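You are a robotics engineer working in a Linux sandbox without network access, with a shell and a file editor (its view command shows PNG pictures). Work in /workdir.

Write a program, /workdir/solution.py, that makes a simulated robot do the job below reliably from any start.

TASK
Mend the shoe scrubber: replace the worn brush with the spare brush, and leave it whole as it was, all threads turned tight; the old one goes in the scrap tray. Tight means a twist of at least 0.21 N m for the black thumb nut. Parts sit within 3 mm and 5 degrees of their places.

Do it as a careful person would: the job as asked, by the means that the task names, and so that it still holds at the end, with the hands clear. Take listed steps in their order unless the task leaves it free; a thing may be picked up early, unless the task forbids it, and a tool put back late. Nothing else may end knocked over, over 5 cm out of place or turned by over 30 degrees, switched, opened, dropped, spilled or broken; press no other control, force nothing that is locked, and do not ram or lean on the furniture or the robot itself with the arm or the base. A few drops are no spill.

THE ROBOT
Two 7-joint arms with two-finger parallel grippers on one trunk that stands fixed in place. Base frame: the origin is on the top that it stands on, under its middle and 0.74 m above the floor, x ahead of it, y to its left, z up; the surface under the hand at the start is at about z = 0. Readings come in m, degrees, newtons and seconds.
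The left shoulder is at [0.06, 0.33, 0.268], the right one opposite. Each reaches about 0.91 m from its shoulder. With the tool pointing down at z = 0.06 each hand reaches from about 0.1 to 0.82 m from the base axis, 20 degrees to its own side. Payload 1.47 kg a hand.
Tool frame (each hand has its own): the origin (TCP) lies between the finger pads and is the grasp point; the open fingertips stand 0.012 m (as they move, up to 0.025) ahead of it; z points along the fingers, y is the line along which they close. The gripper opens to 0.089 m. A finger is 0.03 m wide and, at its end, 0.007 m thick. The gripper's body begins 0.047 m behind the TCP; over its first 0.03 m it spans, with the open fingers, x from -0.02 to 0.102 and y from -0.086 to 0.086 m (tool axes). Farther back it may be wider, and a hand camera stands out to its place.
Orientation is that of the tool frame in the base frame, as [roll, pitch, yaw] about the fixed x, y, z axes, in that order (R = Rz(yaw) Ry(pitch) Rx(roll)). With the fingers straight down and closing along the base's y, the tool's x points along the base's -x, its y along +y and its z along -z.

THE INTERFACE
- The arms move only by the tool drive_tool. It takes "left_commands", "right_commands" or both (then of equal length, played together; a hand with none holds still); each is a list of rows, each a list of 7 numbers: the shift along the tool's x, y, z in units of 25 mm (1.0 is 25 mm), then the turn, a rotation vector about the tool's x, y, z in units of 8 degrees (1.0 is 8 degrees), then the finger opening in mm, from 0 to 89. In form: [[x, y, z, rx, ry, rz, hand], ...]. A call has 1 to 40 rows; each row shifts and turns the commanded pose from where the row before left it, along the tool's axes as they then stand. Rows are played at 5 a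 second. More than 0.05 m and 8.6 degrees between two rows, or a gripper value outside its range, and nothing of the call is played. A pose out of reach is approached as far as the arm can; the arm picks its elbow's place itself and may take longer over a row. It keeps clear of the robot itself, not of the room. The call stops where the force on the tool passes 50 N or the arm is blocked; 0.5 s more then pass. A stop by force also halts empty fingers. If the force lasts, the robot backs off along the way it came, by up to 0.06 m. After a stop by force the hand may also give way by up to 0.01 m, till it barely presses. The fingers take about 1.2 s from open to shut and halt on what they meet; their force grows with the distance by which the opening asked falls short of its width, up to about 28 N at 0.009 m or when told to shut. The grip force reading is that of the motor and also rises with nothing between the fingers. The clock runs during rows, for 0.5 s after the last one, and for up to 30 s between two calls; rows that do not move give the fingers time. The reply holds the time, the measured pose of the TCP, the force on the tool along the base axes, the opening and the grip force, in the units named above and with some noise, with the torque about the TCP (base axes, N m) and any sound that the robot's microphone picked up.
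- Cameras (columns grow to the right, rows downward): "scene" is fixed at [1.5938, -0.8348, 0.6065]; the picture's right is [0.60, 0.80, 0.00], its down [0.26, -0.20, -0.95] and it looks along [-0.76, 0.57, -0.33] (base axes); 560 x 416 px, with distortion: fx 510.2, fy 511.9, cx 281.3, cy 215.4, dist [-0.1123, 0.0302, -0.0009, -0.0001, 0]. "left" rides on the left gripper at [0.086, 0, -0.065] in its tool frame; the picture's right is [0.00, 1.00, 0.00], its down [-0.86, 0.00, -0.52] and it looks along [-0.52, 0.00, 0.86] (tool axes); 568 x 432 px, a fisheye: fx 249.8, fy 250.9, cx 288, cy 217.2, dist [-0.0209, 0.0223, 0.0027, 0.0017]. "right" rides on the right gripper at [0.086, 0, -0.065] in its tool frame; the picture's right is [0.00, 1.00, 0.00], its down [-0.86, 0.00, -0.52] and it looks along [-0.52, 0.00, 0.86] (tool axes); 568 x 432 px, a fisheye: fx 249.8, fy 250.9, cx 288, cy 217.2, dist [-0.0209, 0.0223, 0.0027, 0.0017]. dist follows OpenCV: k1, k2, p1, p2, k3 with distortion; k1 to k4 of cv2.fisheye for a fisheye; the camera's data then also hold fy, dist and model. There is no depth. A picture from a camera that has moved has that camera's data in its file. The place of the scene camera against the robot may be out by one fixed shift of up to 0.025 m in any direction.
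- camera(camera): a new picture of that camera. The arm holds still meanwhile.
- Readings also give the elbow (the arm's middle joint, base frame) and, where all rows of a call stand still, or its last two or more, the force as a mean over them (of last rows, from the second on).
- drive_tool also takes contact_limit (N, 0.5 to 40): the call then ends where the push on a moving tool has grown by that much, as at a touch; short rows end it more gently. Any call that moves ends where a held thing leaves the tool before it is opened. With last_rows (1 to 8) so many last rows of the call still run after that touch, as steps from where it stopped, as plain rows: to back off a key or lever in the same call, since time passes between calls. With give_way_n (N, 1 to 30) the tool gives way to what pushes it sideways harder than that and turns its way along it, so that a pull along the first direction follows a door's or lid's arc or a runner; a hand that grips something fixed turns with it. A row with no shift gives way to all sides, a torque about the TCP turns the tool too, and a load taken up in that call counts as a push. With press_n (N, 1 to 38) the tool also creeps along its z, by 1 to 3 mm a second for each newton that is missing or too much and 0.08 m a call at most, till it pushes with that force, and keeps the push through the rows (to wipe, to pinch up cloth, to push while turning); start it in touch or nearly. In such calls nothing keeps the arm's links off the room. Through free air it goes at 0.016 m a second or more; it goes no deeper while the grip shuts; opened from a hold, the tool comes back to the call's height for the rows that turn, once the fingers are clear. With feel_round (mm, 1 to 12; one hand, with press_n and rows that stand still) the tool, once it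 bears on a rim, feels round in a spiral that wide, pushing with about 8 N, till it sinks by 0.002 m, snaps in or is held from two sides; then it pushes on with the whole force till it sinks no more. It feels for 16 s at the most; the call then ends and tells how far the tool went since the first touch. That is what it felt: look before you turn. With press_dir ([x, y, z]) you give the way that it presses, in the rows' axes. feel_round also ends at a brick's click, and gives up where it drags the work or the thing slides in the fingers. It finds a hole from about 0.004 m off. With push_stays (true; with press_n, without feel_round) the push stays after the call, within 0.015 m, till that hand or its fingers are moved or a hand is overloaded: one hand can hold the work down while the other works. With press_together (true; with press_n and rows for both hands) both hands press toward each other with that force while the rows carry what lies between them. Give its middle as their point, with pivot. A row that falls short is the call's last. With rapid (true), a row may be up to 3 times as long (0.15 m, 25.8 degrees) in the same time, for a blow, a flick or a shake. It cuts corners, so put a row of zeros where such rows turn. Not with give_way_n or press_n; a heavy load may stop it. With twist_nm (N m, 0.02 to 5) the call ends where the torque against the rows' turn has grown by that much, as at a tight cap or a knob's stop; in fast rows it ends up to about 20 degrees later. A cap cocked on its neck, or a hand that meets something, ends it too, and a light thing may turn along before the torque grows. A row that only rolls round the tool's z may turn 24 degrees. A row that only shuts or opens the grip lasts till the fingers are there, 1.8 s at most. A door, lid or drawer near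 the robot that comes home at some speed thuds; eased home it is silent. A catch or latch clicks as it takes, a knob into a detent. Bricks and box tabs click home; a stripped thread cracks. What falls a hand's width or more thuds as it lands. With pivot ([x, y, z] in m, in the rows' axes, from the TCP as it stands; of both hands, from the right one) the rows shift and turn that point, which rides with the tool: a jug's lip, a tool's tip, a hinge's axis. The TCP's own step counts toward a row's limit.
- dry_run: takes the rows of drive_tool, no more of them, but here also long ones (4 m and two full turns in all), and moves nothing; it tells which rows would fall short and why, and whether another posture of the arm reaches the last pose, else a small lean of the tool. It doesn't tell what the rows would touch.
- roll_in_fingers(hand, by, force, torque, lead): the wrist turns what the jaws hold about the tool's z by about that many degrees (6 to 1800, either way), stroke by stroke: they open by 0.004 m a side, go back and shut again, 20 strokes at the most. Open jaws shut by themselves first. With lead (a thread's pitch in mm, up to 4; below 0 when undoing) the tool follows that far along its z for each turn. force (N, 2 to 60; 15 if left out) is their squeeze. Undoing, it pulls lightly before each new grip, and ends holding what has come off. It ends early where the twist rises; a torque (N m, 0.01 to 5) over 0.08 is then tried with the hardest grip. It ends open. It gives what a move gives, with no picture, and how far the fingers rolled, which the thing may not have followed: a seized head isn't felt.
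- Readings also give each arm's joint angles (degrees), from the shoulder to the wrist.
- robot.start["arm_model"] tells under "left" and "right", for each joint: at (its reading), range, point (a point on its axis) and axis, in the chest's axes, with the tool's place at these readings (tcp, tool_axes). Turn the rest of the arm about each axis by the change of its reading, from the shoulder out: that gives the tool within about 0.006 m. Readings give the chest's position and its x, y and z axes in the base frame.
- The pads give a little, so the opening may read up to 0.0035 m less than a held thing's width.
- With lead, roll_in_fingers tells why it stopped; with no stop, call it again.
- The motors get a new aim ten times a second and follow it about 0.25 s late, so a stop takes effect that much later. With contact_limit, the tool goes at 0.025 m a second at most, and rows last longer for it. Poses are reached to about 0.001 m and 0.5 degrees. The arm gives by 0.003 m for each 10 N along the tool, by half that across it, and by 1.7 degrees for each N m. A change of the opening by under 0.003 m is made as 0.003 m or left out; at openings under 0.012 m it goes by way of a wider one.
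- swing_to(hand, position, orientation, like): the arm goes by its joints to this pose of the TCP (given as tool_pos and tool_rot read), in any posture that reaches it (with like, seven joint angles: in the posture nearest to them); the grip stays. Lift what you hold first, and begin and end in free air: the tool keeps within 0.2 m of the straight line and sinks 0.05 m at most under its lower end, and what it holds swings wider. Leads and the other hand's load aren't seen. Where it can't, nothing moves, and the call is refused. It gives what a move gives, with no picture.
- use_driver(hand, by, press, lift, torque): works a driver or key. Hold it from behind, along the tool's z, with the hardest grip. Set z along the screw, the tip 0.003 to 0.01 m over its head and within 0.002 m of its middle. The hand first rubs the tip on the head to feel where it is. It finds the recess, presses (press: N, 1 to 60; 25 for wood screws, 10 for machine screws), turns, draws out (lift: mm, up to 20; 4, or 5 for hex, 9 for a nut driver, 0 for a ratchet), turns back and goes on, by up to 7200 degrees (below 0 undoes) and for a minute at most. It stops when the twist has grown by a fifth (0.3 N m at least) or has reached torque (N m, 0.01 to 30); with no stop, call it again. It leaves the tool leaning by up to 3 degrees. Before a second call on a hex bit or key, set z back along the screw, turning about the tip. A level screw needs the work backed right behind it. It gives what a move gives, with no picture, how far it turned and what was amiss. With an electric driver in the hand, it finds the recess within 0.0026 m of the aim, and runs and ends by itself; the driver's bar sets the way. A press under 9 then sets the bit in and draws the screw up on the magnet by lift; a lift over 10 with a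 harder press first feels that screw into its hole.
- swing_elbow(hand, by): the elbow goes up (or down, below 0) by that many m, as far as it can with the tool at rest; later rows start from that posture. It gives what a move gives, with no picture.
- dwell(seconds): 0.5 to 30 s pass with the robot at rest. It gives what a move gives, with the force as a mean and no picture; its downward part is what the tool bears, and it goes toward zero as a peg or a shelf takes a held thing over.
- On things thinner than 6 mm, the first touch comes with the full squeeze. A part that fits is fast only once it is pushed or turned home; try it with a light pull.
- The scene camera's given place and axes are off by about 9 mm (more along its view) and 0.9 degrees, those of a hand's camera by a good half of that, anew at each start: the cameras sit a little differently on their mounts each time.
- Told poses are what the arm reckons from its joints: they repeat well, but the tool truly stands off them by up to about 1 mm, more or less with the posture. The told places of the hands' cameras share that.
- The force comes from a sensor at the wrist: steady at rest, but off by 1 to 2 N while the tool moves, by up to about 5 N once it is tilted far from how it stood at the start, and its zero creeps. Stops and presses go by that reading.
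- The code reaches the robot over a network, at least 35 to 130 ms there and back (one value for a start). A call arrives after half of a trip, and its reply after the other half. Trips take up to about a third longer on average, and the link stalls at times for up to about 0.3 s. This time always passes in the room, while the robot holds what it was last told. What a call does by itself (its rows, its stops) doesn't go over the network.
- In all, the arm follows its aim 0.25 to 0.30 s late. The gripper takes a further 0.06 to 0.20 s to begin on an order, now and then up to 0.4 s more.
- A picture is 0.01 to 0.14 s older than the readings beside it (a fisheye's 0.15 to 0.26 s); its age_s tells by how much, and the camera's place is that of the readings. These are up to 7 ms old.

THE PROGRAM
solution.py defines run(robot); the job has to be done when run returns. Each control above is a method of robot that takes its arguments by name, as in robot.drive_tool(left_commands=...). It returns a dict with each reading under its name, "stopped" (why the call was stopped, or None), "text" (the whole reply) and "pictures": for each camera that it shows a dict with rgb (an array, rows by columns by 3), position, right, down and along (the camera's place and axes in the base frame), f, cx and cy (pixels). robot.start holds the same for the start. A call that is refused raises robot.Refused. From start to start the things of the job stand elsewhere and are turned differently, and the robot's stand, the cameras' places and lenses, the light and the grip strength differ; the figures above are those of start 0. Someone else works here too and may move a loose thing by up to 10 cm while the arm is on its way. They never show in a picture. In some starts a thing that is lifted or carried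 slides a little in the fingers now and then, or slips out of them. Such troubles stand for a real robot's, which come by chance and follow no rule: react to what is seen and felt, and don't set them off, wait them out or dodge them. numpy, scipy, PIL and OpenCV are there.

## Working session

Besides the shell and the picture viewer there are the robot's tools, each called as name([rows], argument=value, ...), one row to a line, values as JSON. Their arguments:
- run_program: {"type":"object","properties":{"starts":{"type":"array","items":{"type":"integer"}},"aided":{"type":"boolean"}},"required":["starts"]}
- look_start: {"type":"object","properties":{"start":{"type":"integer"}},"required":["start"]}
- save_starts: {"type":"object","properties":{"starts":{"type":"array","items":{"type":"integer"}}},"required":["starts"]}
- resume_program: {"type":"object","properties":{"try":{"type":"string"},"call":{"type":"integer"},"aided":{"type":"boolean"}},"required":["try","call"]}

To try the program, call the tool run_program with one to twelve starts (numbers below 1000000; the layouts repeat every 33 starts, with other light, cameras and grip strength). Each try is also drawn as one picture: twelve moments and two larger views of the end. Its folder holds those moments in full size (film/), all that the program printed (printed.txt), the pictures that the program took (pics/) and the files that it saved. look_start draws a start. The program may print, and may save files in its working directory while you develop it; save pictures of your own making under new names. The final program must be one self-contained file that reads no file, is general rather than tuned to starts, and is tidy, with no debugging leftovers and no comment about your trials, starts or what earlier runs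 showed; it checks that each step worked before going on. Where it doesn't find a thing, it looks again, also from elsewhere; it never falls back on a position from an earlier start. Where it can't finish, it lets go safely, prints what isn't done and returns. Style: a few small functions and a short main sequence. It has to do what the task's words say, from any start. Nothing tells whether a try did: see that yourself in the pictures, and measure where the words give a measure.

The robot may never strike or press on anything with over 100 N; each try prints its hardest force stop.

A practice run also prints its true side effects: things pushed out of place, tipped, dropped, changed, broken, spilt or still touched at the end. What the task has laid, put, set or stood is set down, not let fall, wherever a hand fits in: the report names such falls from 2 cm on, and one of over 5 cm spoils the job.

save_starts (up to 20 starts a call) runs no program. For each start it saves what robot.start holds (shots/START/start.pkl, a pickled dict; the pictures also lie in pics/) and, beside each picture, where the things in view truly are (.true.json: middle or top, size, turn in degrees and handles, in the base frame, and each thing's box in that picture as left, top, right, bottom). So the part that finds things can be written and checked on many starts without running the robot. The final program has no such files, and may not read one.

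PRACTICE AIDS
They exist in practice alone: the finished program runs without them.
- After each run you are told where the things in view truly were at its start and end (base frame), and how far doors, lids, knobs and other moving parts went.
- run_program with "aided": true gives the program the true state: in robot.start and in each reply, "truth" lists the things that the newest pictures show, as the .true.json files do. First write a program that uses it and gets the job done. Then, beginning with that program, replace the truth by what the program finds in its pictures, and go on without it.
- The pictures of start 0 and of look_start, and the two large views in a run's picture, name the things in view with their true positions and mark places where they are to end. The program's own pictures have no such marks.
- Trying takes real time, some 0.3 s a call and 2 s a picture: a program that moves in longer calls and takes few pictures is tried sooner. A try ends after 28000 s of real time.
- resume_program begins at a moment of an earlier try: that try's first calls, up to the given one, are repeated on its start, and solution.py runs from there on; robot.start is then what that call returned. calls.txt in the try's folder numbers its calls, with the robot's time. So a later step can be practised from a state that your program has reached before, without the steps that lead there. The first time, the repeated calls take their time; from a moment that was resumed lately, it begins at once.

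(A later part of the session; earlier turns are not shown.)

```bash
cd /workdir; cut -c1-260 runs/013_start1/log.txt | head -260
```

```text
  #1 t2 l elbow [331.7, 322.5, 358.7] [179.9, 0.0, -180.0] q [22, -41, -13, 129, -8, 91, -168] None
  #2 t3 r rise<survey<run n4 [462.5, 2.3, 360.1] [180.0, 0.0, -180.0] F [-0.1, 0.0, 0.2] Tz 0.01 w 0.0887 q [30, 10, 11, 84, -2, 87, -139] 
  #3 t6 r fly<look_round<survey n14 [144.0, -649.7, 360.5] [179.8, 0.1, -75.2] F [-0.1, 0.2, 0.0] Tz 0.0 w 0.0887 q [-46, -31, -21, 121, -11, 88, 11] 
  #4 t8 r elbow [144.5, -649.3, 360.3] [179.8, 0.1, -75.0] q [-65, -28, -7, 122, -4, 87, 4] None
  #5 t9 l fly<look_round<survey n6 [360.5, 359.7, 390.0] [-179.9, 15.1, -104.1] F [0.4, 0.1, -0.1] Tz 0.02 w 0.0887 q [-2, -36, 6, 124, -12, 89, -102] 
  #6 t9 look 0 look_round
  #7 t11 l fly<look_round<survey n7 [359.6, 360.5, 390.3] [-180.0, 15.1, 5.9] F [0.4, 0.7, 0.0] Tz 0.03 w 0.0887 q [-28, -21, 17, 108, 4, 107, -6] 
  #8 t11 look 1 look_round
  #9 t14 l fly<look_round<survey n7 [360.3, 359.8, 390.3] [179.9, 15.1, 115.6] F [-0.8, -0.8, -0.4] Tz 0.04 w 0.0887 q [-51, -39, 20, 122, 28, 97, 83] 
  #10 t14 look 2 look_round
   search [(0.89, 596, 211, -100), (0.6, 620, 323, -100), (0.59, 555, 19, -108), (0.58, 620, 404, -92)]
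  #11 t16 l fly<look_round<survey n8 [145.7, 650.6, 359.4] [-179.7, 0.1, 75.0] F [-0.2, -0.1, -0.3] Tz 0.0 w 0.0887 q [-51, -30, -17, 121, -9, 87, 9] 
  #12 t17 l elbow [145.6, 650.6, 360.0] [-179.7, 0.0, 75.0] q [-51, -30, -17, 121, -9, 87, 9] None
  #13 t20 r fly<look_round<survey n13 [360.5, -220.1, 390.0] [179.9, 15.4, 130.0] F [-0.1, 0.1, 0.2] Tz 0.0 w 0.0887 q [5, -35, 18, 122, -4, 86, -110] 
  #14 t20 look 3 look_round
  #15 t22 r fly<look_round<survey n7 [359.9, -220.6, 389.9] [-179.7, 15.0, 20.0] F [-0.2, 0.0, -0.1] Tz 0.0 w 0.0887 q [-24, -21, 34, 105, 9, 107, -12] 
  #16 t22 look 4 look_round
  #17 t24 r fly<look_round<survey n7 [359.8, -219.9, 390.4] [-179.8, 15.0, -89.6] F [0.0, -0.1, 0.5] Tz 0.0 w 0.0887 q [-46, -43, 32, 119, 36, 103, 74] 
  #18 t24 look 5 look_round
   search [(0.55, 596, 203, -96), (0.44, 508, 27, -176), (0.42, -44, -460, 31), (0.42, 411, 115, -4)]
   search [(0.5, 309, 130, 86)]
   search [(0.94, 400, -160, 58), (0.36, 380, -79, -29)]
   search [(0.62, 365, 415, 78), (0.45, 385, 119, 82), (0.39, 235, 129, 86), (0.27, 370, 264, -78)]
survey [('robot', '(0.0 0.0 0.0|0.0 0.0 0.0)'), ('leaflet', '(596.0 212.0 0.0|0.0 0.0 -100.0)'), ('scrubber', '(310.0 130.0 0.0|0.0 0.0 86.0)'), ('scrap tray', '(400.0 -160.0 0.0|0.0 0.0 58.0)'), ('spare brush', '(365.0 415.0 0.0|0.0 0.0 78.0)')]
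mount right (0.0 0.0 0.0|0.0 0.0 0.0)
  #19 t28 r fly<look_round<calibrate n10 [144.9, -650.3, 361.1] [179.7, 0.2, -75.2] F [0.2, 0.2, 0.2] Tz 0.01 w 0.0887 q [-55, -29, -14, 121, -7, 87, 8] 
  #20 t32 l fly<look_round<calibrate n13 [308.1, 128.8, 191.3] [-179.8, 0.1, -148.9] F [0.3, 0.0, -0.1] Tz 0.0 w 0.0887 q [35, -28, 4, 149, 2, 58, -112] 
  #21 t32 look 6 look_round
  #22 t34 l fly<look_round<calibrate n7 [310.7, 130.4, 190.3] [179.9, 0.2, -38.7] F [0.3, -0.2, 0.0] Tz 0.0 w 0.0887 q [13, -30, 24, 149, 14, 60, -12] 
  #23 t34 look 7 look_round
  #24 t36 l fly<look_round<calibrate n7 [310.4, 130.2, 190.1] [179.8, -0.1, 71.4] F [0.1, -0.2, 0.1] Tz 0.0 w 0.0887 q [-9, -38, 44, 148, 28, 64, 86] 
  #25 t36 look 8 look_round
   search [(0.67, 315, 135, 88), (0.27, 315, 175, 88), (0.22, 315, 85, 92), (0.19, 260, 135, 88)]
   fit calibrate 3 (315.0 135.0 0.0|0.0 0.0 88.0) -> (314.2 134.6 0.0|0.0 0.0 86.6) share 0.73
mount left (6.2 -4.9 5.7|0.6 -0.3 -0.4)
>> take_off ['thumb nut']
>> take ['thumb nut']
  #26 t38 l fly<take<take_off n7 [320.2, 242.3, 189.5] [179.9, 0.3, -33.6] F [-0.3, -0.1, -0.2] Tz 0.0 w 0.05 q [10, -38, 8, 156, 6, 62, -20] 
  #27 t38 look 9 locate
   search [(0.66, 314, 134, 84), (0.22, 259, 139, 84), (0.17, 384, 129, 88)]
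   fit sight 1 (314.2 134.6 0.0|0.0 0.0 84.6) -> (313.9 134.5 0.0|0.0 0.0 86.7) share 0.74
   sight scrubber True [([0.313, 0.134, 0.048], -93.0, 0)]
  #28 t40 l fly<take<take_off n2 [319.9, 242.3, 190.4] [-180.0, -0.4, -33.4] F [0.3, 0.1, 0.0] Tz 0.0 w 0.05 q [10, -39, 8, 157, 6, 62, -20] 
  #29 t42 l creep<take<take_off n8 [320.5, 241.9, 155.8] [-180.0, 0.1, -32.9] F [0.1, -0.3, 0.0] Tz 0.0 w 0.05 q [10, -35, 9, 160, 6, 55, -20] 
  #30 t42 look 10 take
   fit confirm 1 (313.9 134.5 0.0|0.0 0.0 86.7) -> (313.9 134.6 0.0|0.0 0.0 86.6) share 0.70
  #31 t43 l take<take_off<persist n2 [319.9, 242.9, 155.7] [180.0, 0.0, -33.4] F [0.1, 0.0, -0.2] Tz 0.0 w 0.05 q [10, -36, 9, 160, 6, 55, -20] 
  #32 t46 l creep<take<take_off n10 [320.9, 241.8, 111.1] [180.0, 0.1, -33.4] F [0.2, -0.4, 0.2] Tz 0.0 w 0.05 q [10, -29, 10, 164, 7, 44, -20] 
  #33 t47 l grip<take<take_off n1 [320.4, 241.5, 111.2] [180.0, 0.1, -33.5] F [-2.2, -2.6, 0.7] Tz 0.0 w 0.0309 q [10, -29, 10, 164, 7, 44, -20] 
>> unscrew ['left', 'thumb nut']
  #34 t50 l twist<unscrew<take n10 [318.1, 243.5, 111.7] [-179.8, 0.0, 122.4] F [-8.3, 1.7, 4.6] Tz -0.03 w 0.0309 q [-19, -37, 41, 164, 31, 50, 117] 
  #35 t51 l grip<regrip<unscrew n1 [318.1, 243.5, 111.6] [-179.8, 0.0, 122.6] F [0.1, -0.3, -0.2] Tz 0.0 w 0.0415 q [-19, -37, 41, 164, 31, 50, 118] 
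  #36 t55 l regrip<unscrew<take n16 [323.2, 240.9, 111.9] [179.8, 0.4, -160.1] F [-0.1, 0.2, -0.1] Tz 0.0 w 0.0415 q [32, -29, -15, 164, -11, 44, -133] 
  #37 t60 l twist<unscrew<take n16 [320.8, 240.1, 112.5] [-179.6, -0.1, 122.4] F [-8.9, -4.0, 3.0] Tz 0.0 w 0.0316 q [-19, -36, 41, 163, 30, 50, 118] 
  #38 t61 l grip<regrip<unscrew n1 [320.7, 240.0, 112.4] [-179.7, -0.1, 122.3] F [-0.2, -0.1, 0.0] Tz 0.0 w 0.0415 q [-19, -36, 41, 163, 30, 50, 118] 
  #39 t65 l regrip<unscrew<take n16 [322.9, 243.8, 113.2] [-180.0, 0.6, -159.3] F [0.0, 0.0, -0.1] Tz 0.0 w 0.0415 q [34, -30, -17, 164, -13, 45, -131] 
  #40 t69 l twist<unscrew<take n16 [322.3, 240.3, 114.0] [179.9, 0.5, 122.6] F [-0.1, -10.4, -3.5] Tz -0.01 w 0.0316 q [-19, -36, 41, 163, 31, 50, 118] 
  #41 t70 l grip<regrip<unscrew n1 [322.4, 240.3, 113.9] [180.0, 0.5, 122.7] F [-0.1, -0.1, 0.0] Tz 0.0 w 0.0425 q [-19, -36, 41, 163, 31, 50, 118] 
  #42 t74 l regrip<unscrew<take n16 [320.4, 246.1, 113.9] [179.5, 0.3, -159.6] F [0.1, 0.0, -0.3] Tz 0.0 w 0.0425 q [34, -31, -17, 164, -13, 46, -132] 
  #43 t79 l twist<unscrew<take n16 [321.6, 241.8, 115.4] [180.0, 0.3, 123.0] F [2.9, -12.6, -3.9] Tz 0.01 w 0.0296 q [-20, -37, 42, 163, 31, 51, 118] 
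  #44 t80 l grip<regrip<unscrew n1 [321.7, 241.7, 115.4] [-179.9, 0.3, 123.0] F [-0.1, -0.2, 0.1] Tz 0.0 w 0.0415 q [-20, -37, 42, 163, 31, 51, 118] 
  #45 t84 l regrip<unscrew<take n16 [319.3, 246.7, 114.3] [179.2, 0.3, -159.6] F [0.1, 0.1, -0.3] Tz 0.01 w 0.0415 q [34, -31, -17, 164, -13, 46, -131] 
  #46 t88 l twist<unscrew<take n16 [320.7, 242.9, 115.6] [179.8, -0.3, 123.1] F [2.4, -9.7, -0.1] Tz 0.01 w 0.0313 q [-20, -38, 42, 163, 31, 51, 118] 
  #47 t90 l grip<regrip<unscrew n1 [320.6, 242.9, 115.6] [179.7, -0.3, 123.1] F [-0.1, 0.1, -0.3] Tz 0.0 w 0.0422 q [-20, -38, 42, 163, 31, 51, 118] 
  #48 t94 l regrip<unscrew<take n16 [319.0, 246.6, 115.5] [179.7, 0.2, -159.6] F [0.2, 0.1, -0.2] Tz 0.01 w 0.0422 q [33, -31, -16, 164, -12, 46, -132] 
  #49 t98 l twist<unscrew<take n16 [320.5, 243.4, 117.1] [179.9, 0.1, 123.3] F [3.6, -10.1, -0.3] Tz -0.03 w 0.032 q [-20, -38, 42, 163, 31, 52, 118] 
  #50 t100 l grip<regrip<unscrew n1 [320.5, 243.3, 117.1] [179.9, 0.1, 123.3] F [0.1, -0.2, -0.1] Tz 0.01 w 0.0415 q [-20, -38, 42, 163, 31, 52, 118] 
  #51 t104 l regrip<unscrew<take n16 [318.7, 245.9, 116.5] [179.6, 0.1, -159.5] F [-0.1, 0.2, -0.7] Tz -0.01 w 0.0415 q [33, -31, -16, 164, -12, 47, -132] 
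  #52 t108 l twist<unscrew<take n16 [320.4, 243.2, 117.6] [179.9, 0.0, 122.7] F [5.0, -6.2, -1.1] Tz 0.01 w 0.0299 q [-20, -38, 41, 163, 31, 52, 118] 
  #53 t110 l grip<regrip<unscrew n1 [320.4, 243.2, 117.6] [179.9, -0.1, 122.7] F [0.0, -0.2, -0.2] Tz 0.0 w 0.0415 q [-20, -38, 41, 163, 31, 52, 118] 
  #54 t113 l regrip<unscrew<take n16 [318.7, 245.3, 117.9] [179.4, 0.0, -159.5] F [-0.1, -0.3, -0.5] Tz 0.0 w 0.0415 q [35, -32, -18, 164, -13, 47, -131] 
  #55 t117 l twist<unscrew<take n16 [319.9, 244.2, 119.1] [-180.0, 0.0, 122.6] F [3.4, -4.5, -0.7] Tz 0.0 w 0.0313 q [-20, -38, 41, 163, 31, 52, 117] 
  #56 t119 l grip<regrip<unscrew n1 [320.0, 244.2, 119.2] [-180.0, -0.1, 122.6] F [0.0, -0.1, -0.2] Tz 0.0 w 0.0415 q [-20, -38, 41, 163, 31, 52, 117] 
  #57 t123 l regrip<unscrew<take n16 [318.6, 243.6, 117.8] [179.8, 0.2, -159.2] F [-0.1, 0.0, -0.3] Tz 0.0 w 0.0422 q [35, -32, -18, 164, -13, 47, -131] 
  #58 t127 l twist<unscrew<take n15 [319.3, 244.4, 118.8] [179.5, -0.5, 122.9] F [2.5, 1.1, -0.3] Tz 0.0 w 0.032 q [-19, -38, 41, 163, 30, 52, 118] 
  #59 t129 l creep<unscrew<take n9 [318.8, 243.9, 127.1] [179.7, -0.5, 122.6] F [0.0, -0.5, -0.8] Tz 0.0 w 0.032 q [-19, -40, 40, 162, 30, 54, 118] 
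  #60 t131 l creep<take<take_off n6 [318.6, 244.0, 146.8] [179.7, -0.5, 122.6] F [-0.2, -0.2, -0.6] Tz -0.01 w 0.032 q [-19, -42, 38, 160, 28, 59, 118] 
  #61 t132 l rise<take<take_off n3 [319.0, 243.9, 190.7] [179.9, -0.4, 122.6] F [-0.3, -0.4, -0.2] Tz 0.0 w 0.032 q [-19, -46, 34, 155, 25, 68, 118] 
>> park ['left']
>> set_down ['left', '']
  #62 t134 l fly<set_down<park n6 [439.9, 330.5, 189.0] [179.8, -0.1, 120.0] F [-0.1, -0.3, -0.4] Tz 0.01 w 0.032 q [-35, -18, 33, 139, 11, 56, 111] 
  #63 t134 look 11 set_down
   fit check_load 1 (440.0 330.6 160.8|0.0 0.2 -120.0) -> (441.5 329.6 161.5|1.5 -0.6 -120.0) share 1.00
   held (-1.6 0.9 27.5|-178.6 0.8 -120.0) [([0.441, 0.329, 0.172], 164.0, 0), ([0.307, 0.028, 0.093], -93.0, 0)]
  #64 t135 l set_down<park<take_off n2 [438.7, 330.0, 190.4] [180.0, -1.6, 120.0] F [-0.1, -0.3, -0.6] Tz 0.0 w 0.032 q [-35, -17, 34, 138, 10, 58, 112] 
  #65 t142 l creep<set_down<park n32 [437.9, 330.3, 35.4] [180.0, -1.6, 120.0] F [0.0, -0.2, -0.3] Tz 0.0 w 0.032 q [-36, 7, 35, 147, -12, 28, 129] 
  #66 t144 l creep<set_down<park n11 [438.8, 329.7, 28.0] [180.0, -1.6, 120.0] F [0.3, -0.1, 0.4] Tz 0.01 w 0.032 q [-35, 9, 34, 147, -14, 27, 131] stopped in row 7 (left hand): the force on the tool changed by as much as was asked; the commanded pose now lies
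  #67 t145 l grip<let_go<set_down n1 [438.8, 329.7, 27.9] [180.0, -1.6, 120.0] F [-0.1, -0.3, -0.1] Tz 0.0 w 0.0445 q [-35, 9, 34, 147, -14, 27, 131] 
  #68 t147 l rise<let_go<set_down n8 [439.2, 329.7, 189.7] [-179.8, -1.5, 120.0] F [0.0, -0.3, -0.3] Tz 0.01 w 0.0445 q [-33, -17, 32, 138, 9, 58, 113] 
  #69 t147 look 12 locate
   search [(0.96, 440, 330, -120), (0.45, 420, 260, -120), (0.42, 335, 245, -120), (0.38, 385, 245, -120)]
   fit sight 1 (440.0 330.0 0.0|0.0 0.0 -120.0) -> (439.9 329.8 0.0|0.0 0.0 -120.0) share 1.00
   sight thumb nut True [([0.44, 0.329, 0.011], 164.0, 0), ([0.307, 0.028, 0.093], -93.0, 0)]
>> take_off ['thumb nut']
>> take ['thumb nut']
  #70 t150 l fly<take<take_off n11 [306.6, 27.0, 188.7] [180.0, 0.3, -63.5] F [-0.5, -0.4, -0.4] Tz 0.01 w 0.0496 q [18, -14, 32, 136, 9, 56, -20] 
  #71 t150 look 13 locate
   search [(0.46, 313, 129, 84), (0.26, 318, 169, 88), (0.23, 418, 44, 8), (0.2, 263, 119, 116)]
   fit sight 1 (313.9 129.6 0.0|0.0 0.0 84.6) -> (314.9 136.6 0.0|0.0 0.0 86.5) share 0.67
   sight scrubber True [([0.314, 0.136, 0.048], -93.0, 0)]
  #72 t152 l fly<take<take_off n2 [308.9, 29.8, 190.7] [180.0, -0.3, -63.3] F [-0.1, -0.4, -0.3] Tz 0.0 w 0.0496 q [18, -15, 31, 137, 10, 56, -21] 
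  #73 t154 l creep<take<take_off n8 [308.2, 29.0, 155.7] [-180.0, -0.2, -63.8] F [-0.3, -0.4, -0.3] Tz 0.0 w 0.0496 q [17, -11, 32, 140, 8, 50, -20] 
  #74 t154 look 14 take
   fit confirm 1 (314.9 136.6 0.0|0.0 0.0 86.5) -> (315.0 136.5 0.0|0.0 0.0 86.4) share 0.67
  #75 t155 l take<take_off<persist n2 [308.4, 28.8, 155.9] [180.0, 0.3, -63.3] F [-0.1, -0.5, -0.2] Tz 0.0 w 0.0496 q [17, -11, 33, 140, 8, 50, -19] 
  #76 t157 l creep<take<take_off n10 [308.4, 28.2, 110.7] [179.9, -0.1, -63.8] F [0.0, -0.1, -0.4] Tz 0.0 w 0.0496 q [17, -5, 34, 143, 4, 41, -17] 
  #77 t159 l grip<take<take_off n1 [307.3, 27.9, 110.9] [179.8, 0.0, -63.9] F [-2.8, -1.0, 0.6] Tz -0.02 w 0.0309 q [17, -5, 34, 143, 5, 41, -17] 
>> unscrew ['left', 'thumb nut']
  #78 t161 l twist<unscrew<take n10 [307.1, 28.2, 111.4] [179.8, 0.0, 90.4] F [-2.3, -2.4, -0.5] Tz -0.03 w 0.0309 q [7, -6, 44, 143, 6, 41, 136] 
  #79 t162 l grip<regrip<unscrew n1 [308.2, 28.6, 112.4] [179.8, 0.0, 90.4] F [-0.2, -0.2, -0.4] Tz 0.0 w 0.0425 q [7, -6, 43, 143, 6, 42, 136] 
  #80 t166 l regrip<unscrew<take n16 [308.4, 28.7, 110.3] [-180.0, 0.0, 168.5] F [-0.4, -0.2, -0.1] Tz 0.0 w 0.0425 q [26, -5, 24, 143, 3, 41, -143] 
  #81 t171 l twist<unscrew<take n16 [307.4, 27.8, 111.4] [-179.8, 0.3, 90.6] F [-2.1, -1.4, -0.3] Tz 0.04 w 0.0299 q [5, -6, 46, 143, 7, 42, 136] 
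  #82 t172 l grip<regrip<unscrew n1 [307.4, 27.7, 111.4] [-179.7, 0.3, 90.8] F [-0.3, -0.1, -0.4] Tz 0.0 w 0.0415 q [5, -6, 45, 143, 7, 42, 136] 
  #83 t176 l regrip<unscrew<take n16 [309.5, 29.9, 113.8] [179.7, 0.2, 168.3] F [-0.6, -0.3, 0.0] Tz 0.0 w 0.0415 q [25, -5, 25, 143, 3, 42, -143] 
  #84 t180 l twist<unscrew<take n16 [307.3, 26.1, 115.1] [-180.0, 0.1, 90.4] F [-3.9, -6.9, -0.9] Tz 0.0 w 0.0316 q [5, -7, 46, 142, 7, 42, 136] 
  #85 t182 l grip<regrip<unscrew n1 [307.3, 26.1, 115.1] [-180.0, 0.1, 90.5] F [-0.1, -0.4, -0.5] Tz 0.0 w 0.0425 q [5, -6, 46, 142, 7, 42, 136] 
  #86 t186 l regrip<unscrew<take n16 [309.8, 32.8, 112.8] [179.7, 0.3, 168.6] F [-0.1, -0.6, -0.5] Tz 0.0 w 0.0425 q [26, -6, 24, 143, 3, 42, -143] 
  #87 t190 l twist<unscrew<take n16 [307.5, 26.5, 114.9] [-179.9, 0.4, 90.4] F [-4.9, -10.1, 0.0] Tz -0.03 w 0.032 q [4, -7, 47, 143, 8, 42, 135] 
  #88 t192 l grip<regrip<unscrew n1 [307.5, 26.4, 114.9] [-179.9, 0.3, 90.3] F [-0.2, 0.0, -0.2] Tz -0.01 w 0.0415 q [4, -7, 47, 143, 8, 42, 135] 
  #89 t196 l regrip<unscrew<take n16 [310.4, 33.4, 114.4] [179.6, 0.5, 168.9] F [0.4, -3.7, -1.9] Tz 0.05 w 0.0422 q [26, -6, 24, 143, 2, 42, -143] 
  #90 t200 l twist<unscrew<take n16 [308.6, 28.0, 116.3] [179.9, 0.1, 90.7] F [-5.6, -12.4, -1.0] Tz -0.01 w 0.0296 q [3, -7, 48, 143, 8, 42, 135] 
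  #91 t202 l grip<regrip<unscrew n1 [308.6, 28.0, 116.3] [179.8, 0.1, 90.5] F [-0.1, -0.3, -0.5] Tz 0.0 w 0.0415 q [3, -7, 48, 143, 8, 42, 135] 
  #92 t205 l regrip<unscrew<take n16 [310.1, 35.1, 114.4] [179.3, 0.0, 169.3] F [-0.4, -3.9, -0.7] Tz 0.04 w 0.0425 q [26, -6, 24, 143, 3, 42, -143] 
  #93 t210 l twist<unscrew<take n16 [308.7, 30.2, 116.3] [179.8, 0.1, 91.0] F [-2.2, -13.4, -0.2] Tz -0.01 w 0.0296 q [4, -8, 47, 143, 8, 42, 135] 
  #94 t211 l grip<regrip<unscrew n1 [308.7, 30.2, 116.3] [179.8, 0.1, 91.0] F [-0.2, -0.3, -0.1] Tz 0.0 w 0.0415 q [4, -8, 47, 143, 8, 42, 135] 
  #95 t215 l regrip<unscrew<take n16 [309.7, 34.1, 115.6] [179.2, -0.2, 168.9] F [-0.1, -0.2, -0.3] Tz 0.01 w 0.0415 q [26, -6, 24, 143, 3, 43, -143] 
  #96 t219 l twist<unscrew<take n16 [308.7, 30.3, 117.1] [179.9, -0.2, 90.8] F [-0.5, -7.1, -0.4] Tz -0.03 w 0.0299 q [4, -8, 46, 143, 8, 43, 135] 
  #97 t221 l grip<regrip<unscrew n1 [308.7, 30.3, 117.1] [179.9, -0.3, 90.8] F [-0.1, 0.0, -0.5] Tz 0.01 w 0.0415 q [4, -8, 46, 143, 8, 43, 135] 
  #98 t224 l regrip<unscrew<take n16 [308.9, 32.8, 116.6] [179.6, -0.1, 168.9] F [0.2, -0.3, -0.2] Tz 0.01 w 0.0415 q [27, -6, 23, 143, 3, 43, -143] 
  #99 t229 l twist<unscrew<take n16 [308.9, 30.2, 118.0] [-179.9, -0.1, 91.0] F [-0.6, -5.2, -0.2] Tz -0.01 w 0.0316 q [5, -8, 46, 143, 8, 43, 135] 
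  #100 t230 l grip<regrip<unscrew n1 [309.0, 30.2, 118.1] [-179.9, -0.1, 91.0] F [-0.1, -0.1, -0.3] Tz -0.01 w 0.0425 q [5, -8, 46, 143, 8, 43, 135] 
  #101 t234 l regrip<unscrew<take n16 [308.1, 31.4, 117.9] [179.5, -0.1, 168.6] F [-0.1, -0.4, -0.1] Tz 0.0 w 0.0425 q [28, -6, 23, 143, 3, 43, -143] 
  #102 t238 l twist<unscrew<take n16 [308.7, 30.8, 119.0] [180.0, -0.2, 90.9] F [3.0, -1.5, -0.2] Tz -0.01 w 0.0316 q [4, -8, 46, 143, 8, 43, 135] 
  #103 t239 l creep<unscrew<take n10 [308.7, 30.8, 119.0] [-179.9, -0.2, 91.1] F [0.5, -0.9, -0.1] Tz 0.03 w 0.0316 q [4, -8, 46, 143, 8, 43, 135] stopped in row 3 (left hand): the force on the tool changed by as much as was asked; the commanded pose now lies 
  #104 t241 l grip<regrip<unscrew n1 [308.7, 30.7, 119.0] [180.0, -0.2, 90.5] F [0.1, -0.6, -0.3] Tz 0.0 w 0.0415 q [4, -8, 46, 143, 8, 43, 135] 
  #105 t244 l regrip<unscrew<take n16 [307.6, 29.1, 118.8] [179.5, -0.2, 168.7] F [-0.1, 0.0, -0.1] Tz -0.01 w 0.0415 q [28, -6, 23, 142, 3, 43, -143] 
  #106 t248 l twist<unscrew<take n15 [308.6, 30.3, 119.6] [180.0, -0.6, 90.7] F [2.0, 2.0, -0.2] Tz 0.0 w 0.0309 q [4, -8, 46, 142, 7, 44, 135] 
  #107 t251 l creep<unscrew<take n9 [307.8, 29.4, 128.4] [-180.0, -0.4, 90.2] F [0.0, -0.2, -0.3] Tz -0.01 w 0.0309 q [5, -9, 45, 142, 9, 46, 134] 
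  #108 t252 l creep<take<take_off n5 [308.0, 28.8, 148.3] [-179.9, -0.4, 90.2] F [0.1, -0.3, -0.4] Tz -0.01 w 0.0309 q [6, -12, 44, 140, 11, 49, 132] 
  #109 t254 l rise<take<take_off n3 [307.6, 29.0, 189.9] [-180.0, -0.4, 90.2] F [0.0, -0.6, -0.4] Tz -0.02 w 0.0309 q [7, -17, 42, 136, 13, 57, 130] 
>> park ['left']
>> set_down ['left', '']
  #110 t259 l fly<set_down<park n22 [280.8, -59.2, 190.4] [179.8, -0.2, -74.7] F [0.1, -0.1, -0.6] Tz 0.0 w 0.0309 q [25, -2, 35, 126, 2, 56, -16] 
  #111 t259 look 15 set_down
   fit check_load 1 (280.7 -59.3 162.5|-0.1 -0.3 -104.7) -> (281.5 -59.2 162.4|-0.6 0.7 -104.7) share 0.62
   held (0.1 -0.8 28.0|179.4 -1.0 30.0) [([0.44, 0.329, 0.011], 164.0, 0), ([0.281, -0.059, 0.172], -14.0, 0)]
  #112 t260 l set_down<park<take_off n2 [280.0, -60.0, 189.8] [179.9, -1.1, -75.2] F [-0.1, -0.5, -0.5] Tz -0.02 w 0.0309 q [25, -3, 35, 126, 3, 55, -17] 
  #113 t267 l creep<set_down<park n32 [278.9, -59.9, 34.4] [179.9, -1.1, -74.8] F [-0.1, -0.3, -0.2] Tz 0.0 w 0.0309 q [29, 18, 30, 134, -17, 30, -2] 
  #114 t269 l creep<set_down<park n11 [279.5, -59.7, 28.7] [179.9, -1.1, -74.8] F [-0.3, 0.0, 0.2] Tz 0.0 w 0.0309 q [30, 19, 29, 134, -18, 30, -2] stopped in row 6 (left hand): the force on the tool changed by as much as was asked; the commanded pose now lies
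  #115 t270 l grip<let_go<set_down n1 [279.5, -59.7, 28.7] [179.9, -1.1, -74.8] F [-0.2, -0.5, -0.4] Tz 0.0 w 0.0456 q [30, 19, 29, 134, -18, 30, -2] 
  #116 t272 l rise<let_go<set_down n8 [279.0, -59.3, 189.8] [179.9, -1.1, -74.7] F [-0.2, -0.7, -0.2] Tz 0.0 w 0.0456 q [25, -3, 36, 127, 3, 55, -16] 
  #117 t272 look 16 locate
   search [(0.84, 280, -65, -105), (0.41, 380, 39, -105), (0.37, 240, 44, -105), (0.29, 290, 49, -105)]
   fit sight 1 (280.0 -65.0 0.0|0.0 0.0 -105.0) -> (280.5 -59.2 0.0|0.0 0.0 -105.0) share 1.00
   sight thumb nut True [([0.44, 0.329, 0.011], 164.0, 0), ([0.279, -0.059, 0.011], -14.0, 0)]
>> take_off ['side brush']
>> take ['side brush']
  #118 t274 l fly<take<take_off n6 [320.7, 222.5, 190.4] [-179.9, -0.2, -3.6] F [-0.6, 0.0, -0.2] Tz -0.01 w 0.0802 q [5, -38, 16, 155, 11, 62, 9] 
  #119 t274 look 17 locate
   search [(0.62, 315, 141, 88), (0.36, 315, 101, 88), (0.25, 255, 141, 88), (0.22, 385, 136, 88)]
   fit sight 1 (315.0 141.5 0.0|0.0 0.0 88.4) -> (315.1 138.8 0.0|0.0 0.0 86.8) share 0.71
   sight scrubber True [([0.315, 0.138, 0.048], -93.0, 0)]
  #120 t276 l fly<take<take_off n2 [320.7, 224.5, 190.5] [179.9, 0.2, -3.2] F [-0.4, 0.1, -0.1] Tz 0.0 w 0.0802 q [5, -38, 16, 155, 11, 62, 9] 
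  #121 t279 l creep<take<take_off n16 [319.8, 224.0, 119.5] [-179.8, -0.1, -3.2] F [0.2, -0.1, 0.0] Tz 0.0 w 0.0802 q [5, -30, 18, 163, 12, 46, 10] 
  #122 t279 look 18 take
   fit confirm 1 (315.1 138.8 0.0|0.0 0.0 86.8) -> (315.4 138.3 0.0|0.0 0.0 86.7) share 0.67
  #123 t280 l take<take_off<persist n2 [319.9, 224.0, 119.7] [-179.8, -0.1, -3.2] F [0.2, -0.2, -0.2] Tz 0.01 w 0.0802 q [5, -30, 18, 163, 12, 46, 10] 
  #124 t283 l creep<take<take_off n10 [320.0, 223.7, 74.9] [179.8, 0.0, -3.7] F [0.1, -0.4, 0.0] Tz 0.0 w 0.0802 q [5, -21, 20, 166, 13, 35, 9] 
  #125 t284 l grip<take<take_off n1 [319.8, 223.9, 75.0] [179.9, 0.1, -3.7] F [-0.8, 0.4, 0.4] Tz -0.01 w 0.0612 q [5, -21, 20, 166, 12, 35, 10] 
  #126 t288 l creep<take<take_off n16 [320.3, 224.5, 150.0] [179.8, 0.0, -3.7] F [-0.2, -0.3, -2.8] Tz -0.01 w 0.0612 q [6, -34, 16, 160, 12, 54, 9] 
  #127 t289 l rise<take<take_off n3 [320.7, 224.4, 190.3] [179.8, 0.1, -3.7] F [0.2, -0.4, -2.6] Tz 0.0 w 0.0612 q [6, -38, 15, 155, 11, 62, 9] 
>> park ['left']
>> set_down ['left', '']
  #128 t292 l fly<set_down<park n11 [228.1, 558.9, 189.6] [180.0, 0.4, 60.1] F [0.0, -0.4, -2.7] Tz 0.0 w 0.0612 q [-38, -36, -14, 155, -9, 62, 15] 
  #129 t292 look 19 set_down
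   fit check_load 1 (208.8 569.5 135.6|0.4 0.0 150.1) -> (209.2 568.8 135.2|0.4 -0.0 150.4) share 0.90
   held (-0.4 -21.3 54.4|180.0 -0.0 -90.3) [([0.225, 0.559, 0.167], 151.0, 0), ([0.31, 0.049, 0.052], -93.0, 0)]
  #130 t293 l set_down<park<take_off n2 [229.1, 559.4, 190.2] [-179.9, -0.3, 59.6] F [0.0, 0.0, -2.9] Tz 0.0 w 0.0612 q [-38, -37, -14, 155, -10, 61, 14] 
  #131 t299 l creep<set_down<park n27 [229.3, 560.1, 62.7] [-179.9, -0.3, 59.6] F [0.1, -0.3, -2.6] Tz 0.01 w 0.0612 q [-38, -17, -18, 166, -11, 31, 14] 
  #132 t302 l creep<set_down<park n12 [228.6, 559.4, 54.1] [179.7, 0.0, 59.6] F [-0.2, -0.3, -2.6] Tz 0.0 w 0.0612 q [-37, -15, -19, 166, -10, 29, 12] stopped in row 8 (left hand): the force on the tool changed by as much as was asked; the commanded pose now l
  #133 t303 l grip<let_go<set_down n1 [228.6, 559.4, 54.1] [179.7, 0.0, 59.6] F [0.0, -0.6, -0.2] Tz 0.0 w 0.0745 q [-37, -15, -19, 166, -10, 29, 12] 
  #134 t305 l rise<let_go<set_down n7 [229.5, 559.1, 189.7] [-180.0, 0.1, 59.6] F [0.0, -0.4, -0.1] Tz 0.0 w 0.0745 q [-38, -36, -14, 155, -10, 62, 14] 
  #135 t305 look 20 locate
   search [(0.98, 210, 570, 150), (0.5, 255, 545, -29), (0.5, 285, 530, -29), (0.31, 315, 490, 174)]
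   fit sight 1 (210.0 570.0 0.0|0.0 0.0 150.0) -> (210.7 570.0 0.0|0.0 0.0 149.9) share 0.73
   sight side brush True [([0.226, 0.56, 0.031], 150.0, 0), ([0.31, 0.049, 0.052], -93.0, 0)]
>> take_off ['side brush']
>> take ['side brush']
  #136 t307 l fly<take<take_off n10 [310.7, 52.7, 190.7] [-179.9, 0.0, -3.0] F [0.2, -0.3, 0.1] Tz 0.0 w 0.0796 q [8, -20, 37, 139, 14, 58, 33] 
  #137 t307 look 21 locate
   search [(0.73, 320, 138, 84), (0.28, 315, 93, 84), (0.27, 260, 143, 84), (0.26, 385, 133, 84)]
   fit sight 1 (320.4 138.3 0.0|0.0 0.0 84.7) -> (317.1 138.1 0.0|0.0 0.0 86.7) share 0.84
   sight scrubber True [([0.315, 0.138, 0.048], -93.0, 0)]
  #138 t309 l fly<take<take_off n2 [311.9, 51.9, 189.3] [-180.0, 0.0, -3.5] F [-0.2, -0.3, 0.2] Tz 0.0 w 0.0796 q [8, -20, 37, 139, 14, 57, 33] 
  #139 t312 l creep<take<take_off n15 [312.3, 51.8, 120.1] [-180.0, 0.0, -3.5] F [0.0, -0.3, 0.2] Tz 0.01 w 0.0796 q [7, -11, 41, 145, 10, 44, 36] 
  #140 t312 look 22 take
   fit confirm 1 (317.1 138.1 0.0|0.0 0.0 86.7) -> (315.9 138.0 0.0|0.0 0.0 86.7) share 0.73
  #141 t313 l take<take_off<persist n2 [310.8, 52.1, 120.5] [-180.0, 0.0, -3.5] F [0.1, 0.0, 0.0] Tz 0.01 w 0.0796 q [7, -11, 41, 146, 11, 44, 36] 
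  #142 t316 l creep<take<take_off n11 [310.7, 52.1, 75.1] [180.0, -0.1, -3.0] F [-0.1, -0.3, -0.1] Tz 0.01 w 0.0796 q [5, -3, 43, 148, 3, 34, 42] 
  #143 t318 l grip<take<take_off n1 [310.7, 52.0, 75.3] [180.0, -0.1, -3.1] F [0.3, -0.6, 0.0] Tz -0.06 w 0.0609 q [6, -3, 43, 148, 3, 34, 42] 
  #144 t322 l creep<take<take_off n17 [310.4, 52.4, 150.1] [179.9, -0.1, -3.0] F [0.0, -0.4, -2.1] Tz 0.0 w 0.0609 q [9, -16, 39, 143, 13, 50, 35] 
  #145 t323 l rise<take<take_off n3 [310.9, 52.9, 190.0] [179.9, -0.1, -3.0] F [0.3, -0.4, -2.3] Tz 0.0 w 0.0609 q [7, -20, 38, 140, 15, 57, 33] 
>> park ['left']
>> set_down ['left', '']
  #146 t325 l rise<fly<set_down n9 [310.4, 53.8, 359.5] [179.9, -0.1, -3.0] F [0.1, -0.3, -2.7] Tz 0.0 w 0.0609 q [7, -25, 31, 115, 13, 86, 32] 
  #147 t329 l fly<set_down<park n17 [564.3, 531.3, 358.7] [179.9, 0.1, 15.2] F [-0.1, -0.4, -2.2] Tz 0.0 w 0.0609 q [-17, 14, -6, 78, 2, 88, -8] 
  #148 t332 l fly<set_down<park n10 [564.3, 530.4, 190.7] [179.9, 0.1, 15.1] F [0.1, -0.3, -2.3] Tz 0.0 w 0.0609 q [-16, 16, -6, 103, 2, 61, -8] 
  #149 t332 look 23 set_down
   fit check_load 1 (570.0 509.0 136.4|-0.1 -0.1 -74.9) -> (569.6 509.5 135.3|-0.4 -0.1 -75.1) share 0.98
   held (-0.2 21.5 55.4|179.7 0.0 90.2) [([0.226, 0.56, 0.031], 150.0, 0), ([0.564, 0.528, 0.167], -75.0, 0)]
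  #150 t333 l set_down<park<take_off n2 [564.0, 530.5, 189.8] [179.9, -0.3, 15.1] F [0.1, -0.1, -2.4] Tz 0.0 w 0.0609 q [-16, 16, -6, 104, 2, 60, -8] 
  #151 t339 l creep<set_down<park n27 [565.1, 531.0, 63.0] [179.9, -0.3, 15.1] F [0.1, -0.2, -2.2] Tz 0.01 w 0.0609 q [-17, 26, -6, 111, 4, 43, -9] 
  #152 t341 l creep<set_down<park n11 [564.7, 531.1, 54.6] [-180.0, -0.3, 15.2] F [0.1, 0.1, -2.4] Tz 0.0 w 0.0609 q [-17, 27, -6, 111, 4, 42, -9] stopped in row 8 (left hand): the force on the tool changed by as much as was asked; the commanded pose now lies 
  #153 t342 l grip<let_go<set_down n1 [564.7, 531.0, 54.6] [-180.0, -0.3, 15.1] F [-0.2, -0.2, 0.4] Tz 0.01 w 0.0745 q [-17, 27, -5, 111, 4, 42, -9] 
  #154 t344 l rise<let_go<set_down n7 [564.6, 531.1, 190.7] [-180.0, -0.3, 15.1] F [0.3, -0.2, -0.1] Tz 0.0 w 0.0745 q [-16, 16, -6, 104, 2, 61, -8] 
  #155 t344 look 24 locate
   search [(0.96, 570, 510, -75), (0.5, 560, 560, 105), (0.44, 545, 590, 105), (0.17, 680, 475, -143)]
   fit sight 1 (570.0 510.0 0.0|0.0 0.0 -75.0) -> (571.0 510.5 0.0|0.0 0.0 -75.2) share 0.89
   sight side brush True [([0.226, 0.56, 0.031], 150.0, 0), ([0.565, 0.528, 0.031], -75.0, 0)]
>> scrap ['worn brush']
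>> take ['worn brush']
  #156 t346 l rise<fly<take n5 [564.2, 530.0, 269.7] [-179.6, -0.2, 15.1] F [0.0, -0.4, 0.1] Tz 0.0 w 0.0544 q [-16, 13, -7, 94, 1, 73, -7] 
  #157 t349 l fly<take<bring n9 [315.9, 154.3, 268.9] [-179.9, 0.0, -93.3] F [0.2, -0.4, 0.1] Tz 0.01 w 0.0544 q [18, -34, 13, 140, 8, 73, -66] 
  #158 t350 l fly<take<bring n5 [317.7, 152.5, 190.2] [-179.9, 0.0, -93.2] F [0.1, 0.0, 0.2] Tz 0.0 w 0.0544 q [19, -30, 14, 150, 8, 59, -66] 
  #159 t350 look 25 locate
   search [(0.84, 315, 138, 88), (0.19, 240, 143, 88), (0.17, 390, 138, 88)]
   fit sight 1 (315.9 138.0 0.0|0.0 0.0 88.7) -> (315.5 138.3 0.0|0.0 0.0 86.7) share 0.79
   sight scrubber True [([0.315, 0.138, 0.048], -93.0, 0)]
  #160 t352 l fly<take<bring n2 [316.1, 152.9, 190.0] [-179.9, -0.1, -93.2] F [-0.1, -0.2, 0.2] Tz 0.01 w 0.0544 q [19, -30, 14, 151, 8, 59, -66] 
  #161 t357 l creep<take<bring n24 [316.2, 152.5, 80.2] [-179.9, 0.0, -93.7] F [-0.1, -0.3, 0.2] Tz 0.0 w 0.0544 q [19, -15, 17, 160, 8, 35, -65] 
  #162 t357 look 26 take
   fit confirm 1 (315.5 138.3 0.0|0.0 0.0 86.7) -> (315.2 137.9 0.0|0.0 0.0 86.8) share 0.77
  #163 t358 l take<bring<scrap n2 [316.4, 153.4, 79.1] [-179.9, 0.0, -93.2] F [-0.1, -0.5, 0.1] Tz 0.0 w 0.0544 q [19, -15, 17, 160, 8, 34, -64] 
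  #164 t361 l creep<take<bring n11 [316.0, 152.3, 33.9] [-180.0, 0.0, -93.2] F [0.2, -0.4, 0.1] Tz 0.0 w 0.0544 q [17, -5, 18, 161, 4, 23, -61] 
  #165 t362 l grip<take<bring n1 [316.0, 152.2, 34.0] [-180.0, 0.0, -93.2] F [0.2, -0.3, 0.3] Tz 0.0 w 0.0357 q [17, -5, 18, 161, 4, 23, -61] 
  #166 t367 l creep<take<bring n19 [316.5, 152.0, 121.6] [-179.9, 0.0, -93.2] F [0.1, -0.2, -0.5] Tz 0.0 w 0.0357 q [18, -22, 18, 157, 10, 45, -66] 
  #167 t368 l rise<take<bring n4 [315.8, 152.5, 190.4] [-180.0, 0.0, -93.2] F [-0.4, -0.1, -0.4] Tz 0.0 w 0.0357 q [18, -30, 15, 150, 9, 59, -66] 
  #168 t371 l fly<bring<scrap n10 [409.1, -147.0, 189.9] [179.7, -0.1, -121.7] F [0.1, -0.4, -0.6] Tz 0.02 w 0.0357 q [32, 28, 28, 89, -13, 67, -60] 
  #169 t371 look 27 locate
   search [(0.17, 375, -225, -31), (0.16, 385, -170, 60), (0.15, 410, -250, -27)]
   fit sight 1 (375.0 -225.0 0.0|0.0 0.0 -32.0) -> (375.0 -225.0 0.0|0.0 0.0 -32.0) share 0.00
   fit sight 1 (385.0 -170.0 0.0|0.0 0.0 60.0) -> (390.0 -171.1 0.0|0.0 0.0 59.0) share 0.89
Traceback (most recent call last):
  File "solution.py", line 1091, in run
    try: _run(_R(robot))
         ~~~~^^^^^^^^^^^
  File "solution.py", line 1032, in run
    persist(steps[0][0], bench, steps[0][1])
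    ~~~~~~~^^^^^^^^^^^^^^^^^^^^^^^^^^^^^^^^^
  File "solution.py", line 1000, in persist
    return step(bench, subject)
  File "solution.py", line 1072, in w
    try: r=fn(*a,**k)
           ~~^^^^^^^^
  File "solution.py", line 971, in scrap
    hand, choice = bring(bench, part)
                   ~~~~~^^^^^^^^^^^^^
  File "solution.py", line 867, in bring
    bench.locate(hand, bench.host(part))
    ~~~~~~~~~~~~^^^^^^^^^^^^^^^^^^^^^^^^
```

```bash
cd /workdir; grep -h "stopped in" runs/013_start1/log.txt | cut -c150-600 | head -3; grep -n "scrap" runs/013_start0/log.txt | head -2; awk '/>> scrap/{f=1} f' runs/013_start0/log.txt | cut -c1-420 | head -24; tail -12 runs/013_start0/calls.txt | cut -c1-300
```

```text
topped in row 7 (left hand): the force on the tool changed by as much as was asked; the commanded pose now lies on the row's line, as far along as the tool got
opped in row 3 (left hand): the force on the tool changed by as much as was asked; the commanded pose now lies on the row's line, as far along as the tool got
topped in row 6 (left hand): the force on the tool changed by as much as was asked; the commanded pose now lies on the row's line, as far along as the tool got
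44:survey [('robot', '(0.0 0.0 0.0|0.0 0.0 0.0)'), ('leaflet', '(580.0 260.0 0.0|0.0 0.0 0.0)'), ('scrubber', '(595.0 -170.0 0.0|0.0 0.0 38.0)'), ('scrap tray', '(840.0 75.0 0.0|0.0 0.0 -2.0)'), ('spare brush', '(240.0 100.0 0.0|0.0 0.0 34.0)')]
233:>> scrap ['worn brush']
>> scrap ['worn brush']
>> take ['worn brush']
  #164 t352 r fly<take<bring n7 [548.0, -203.8, 190.7] [-179.9, -34.9, 36.8] F [0.0, -0.5, -0.1] Tz 0.04 w 0.0545 q [-4, -5, 18, 140, 50, 18, -67] 
  #165 t352 look 31 locate
   search [(0.72, 596, -167, 34), (0.16, 691, -287, 38), (0.16, 551, -107, 38), (0.16, 641, -227, 34)]
   fit sight 1 (596.1 -167.1 0.0|0.0 0.0 34.9) -> (597.9 -165.4 0.0|0.0 0.0 36.7) share 0.74
   sight scrubber True [([0.596, -0.169, 0.048], 37.0, 0)]
  #166 t353 r fly<take<bring n2 [549.6, -200.6, 190.0] [179.9, -35.0, 36.9] F [0.1, -0.5, 0.0] Tz 0.04 w 0.0545 q [-3, -4, 18, 140, 50, 18, -67] 
  #167 t359 r creep<take<bring n24 [548.8, -201.7, 79.7] [-180.0, -35.0, 36.4] F [0.5, -0.2, 0.1] Tz 0.05 w 0.0545 q [-3, 14, 22, 134, 93, 6, -110] 
  #168 t359 look 32 take
   fit confirm 1 (597.9 -165.4 0.0|0.0 0.0 36.7) -> (596.9 -166.9 0.0|0.0 0.0 36.9) share 0.59
  #169 t360 r take<bring<scrap n2 [549.1, -203.2, 79.6] [179.9, -35.0, 37.0] F [0.3, -0.3, 0.1] Tz 0.03 w 0.0545 q [-3, 14, 22, 134, 92, 6, -110] 
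  #170 t362 r creep<take<bring n11 [549.9, -200.8, 61.5] [179.7, -34.8, 37.4] F [1.6, 1.5, 2.7] Tz 0.02 w 0.0545 q [-5, 18, 24, 132, 100, 4, -120] stopped in row 7 (right hand): the force on the tool changed by as much as was asked; the commanded pose now lies on the row's line, as far along as the tool got
!! take Mishap('the fingers do not get round the worn brush')
>> scrap ['worn brush']
>> take ['worn brush']
  #171 t364 r rise<fly<take n7 [548.7, -205.2, 189.7] [179.9, -35.3, 37.2] F [0.0, -0.6, -0.1] Tz 0.04 w 0.0545 q [-6, -5, 21, 140, 52, 18, -69] 
  #172 t365 r fly<take<bring n2 [548.9, -202.2, 190.6] [-179.7, -34.6, 36.4] F [0.2, -0.6, -0.1] Tz 0.05 w 0.0545 q [-7, -5, 21, 140, 50, 18, -66] 
  #173 t365 look 33 locate
   search [(0.73, 596, -166, 34), (0.17, 691, -286, 38), (0.17, 551, -111, 38), (0.16, 716, -71, 38)]
   fit sight 1 (596.9 -166.9 0.0|0.0 0.0 34.9) -> (597.1 -166.8 0.0|0.0 0.0 36.9) share 0.77
   sight scrubber True [([0.596, -0.169, 0.048], 37.0, 0)]
  #174 t366 r fly<take<bring n2 [549.1, -202.5, 189.5] [179.9, -35.3, 37.2] F [0.0, -0.3, 0.1] Tz 0.02 w 0.0545 q [-6, -5, 21, 140, 52, 18, -69] 
  #175 t371 r creep<take<bring n24 [548.3, -203.0, 79.4] [179.9, -35.3, 37.1] F [0.1, -0.5, 0.2] Tz 0.04 w 0.0545 q [-5, 14, 24, 134, 93, 6, -112] 
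194 399.8 s drive_tool
195 401.9 s drive_tool
196 403.0 s drive_tool
197 403.0 s camera
198 404.2 s drive_tool
199 409.7 s drive_tool
200 409.7 s camera
201 410.8 s drive_tool
202 412.5 s drive_tool
203 413.5 s drive_tool
204 414.8 s drive_tool
205 418.2 s drive_tool
```

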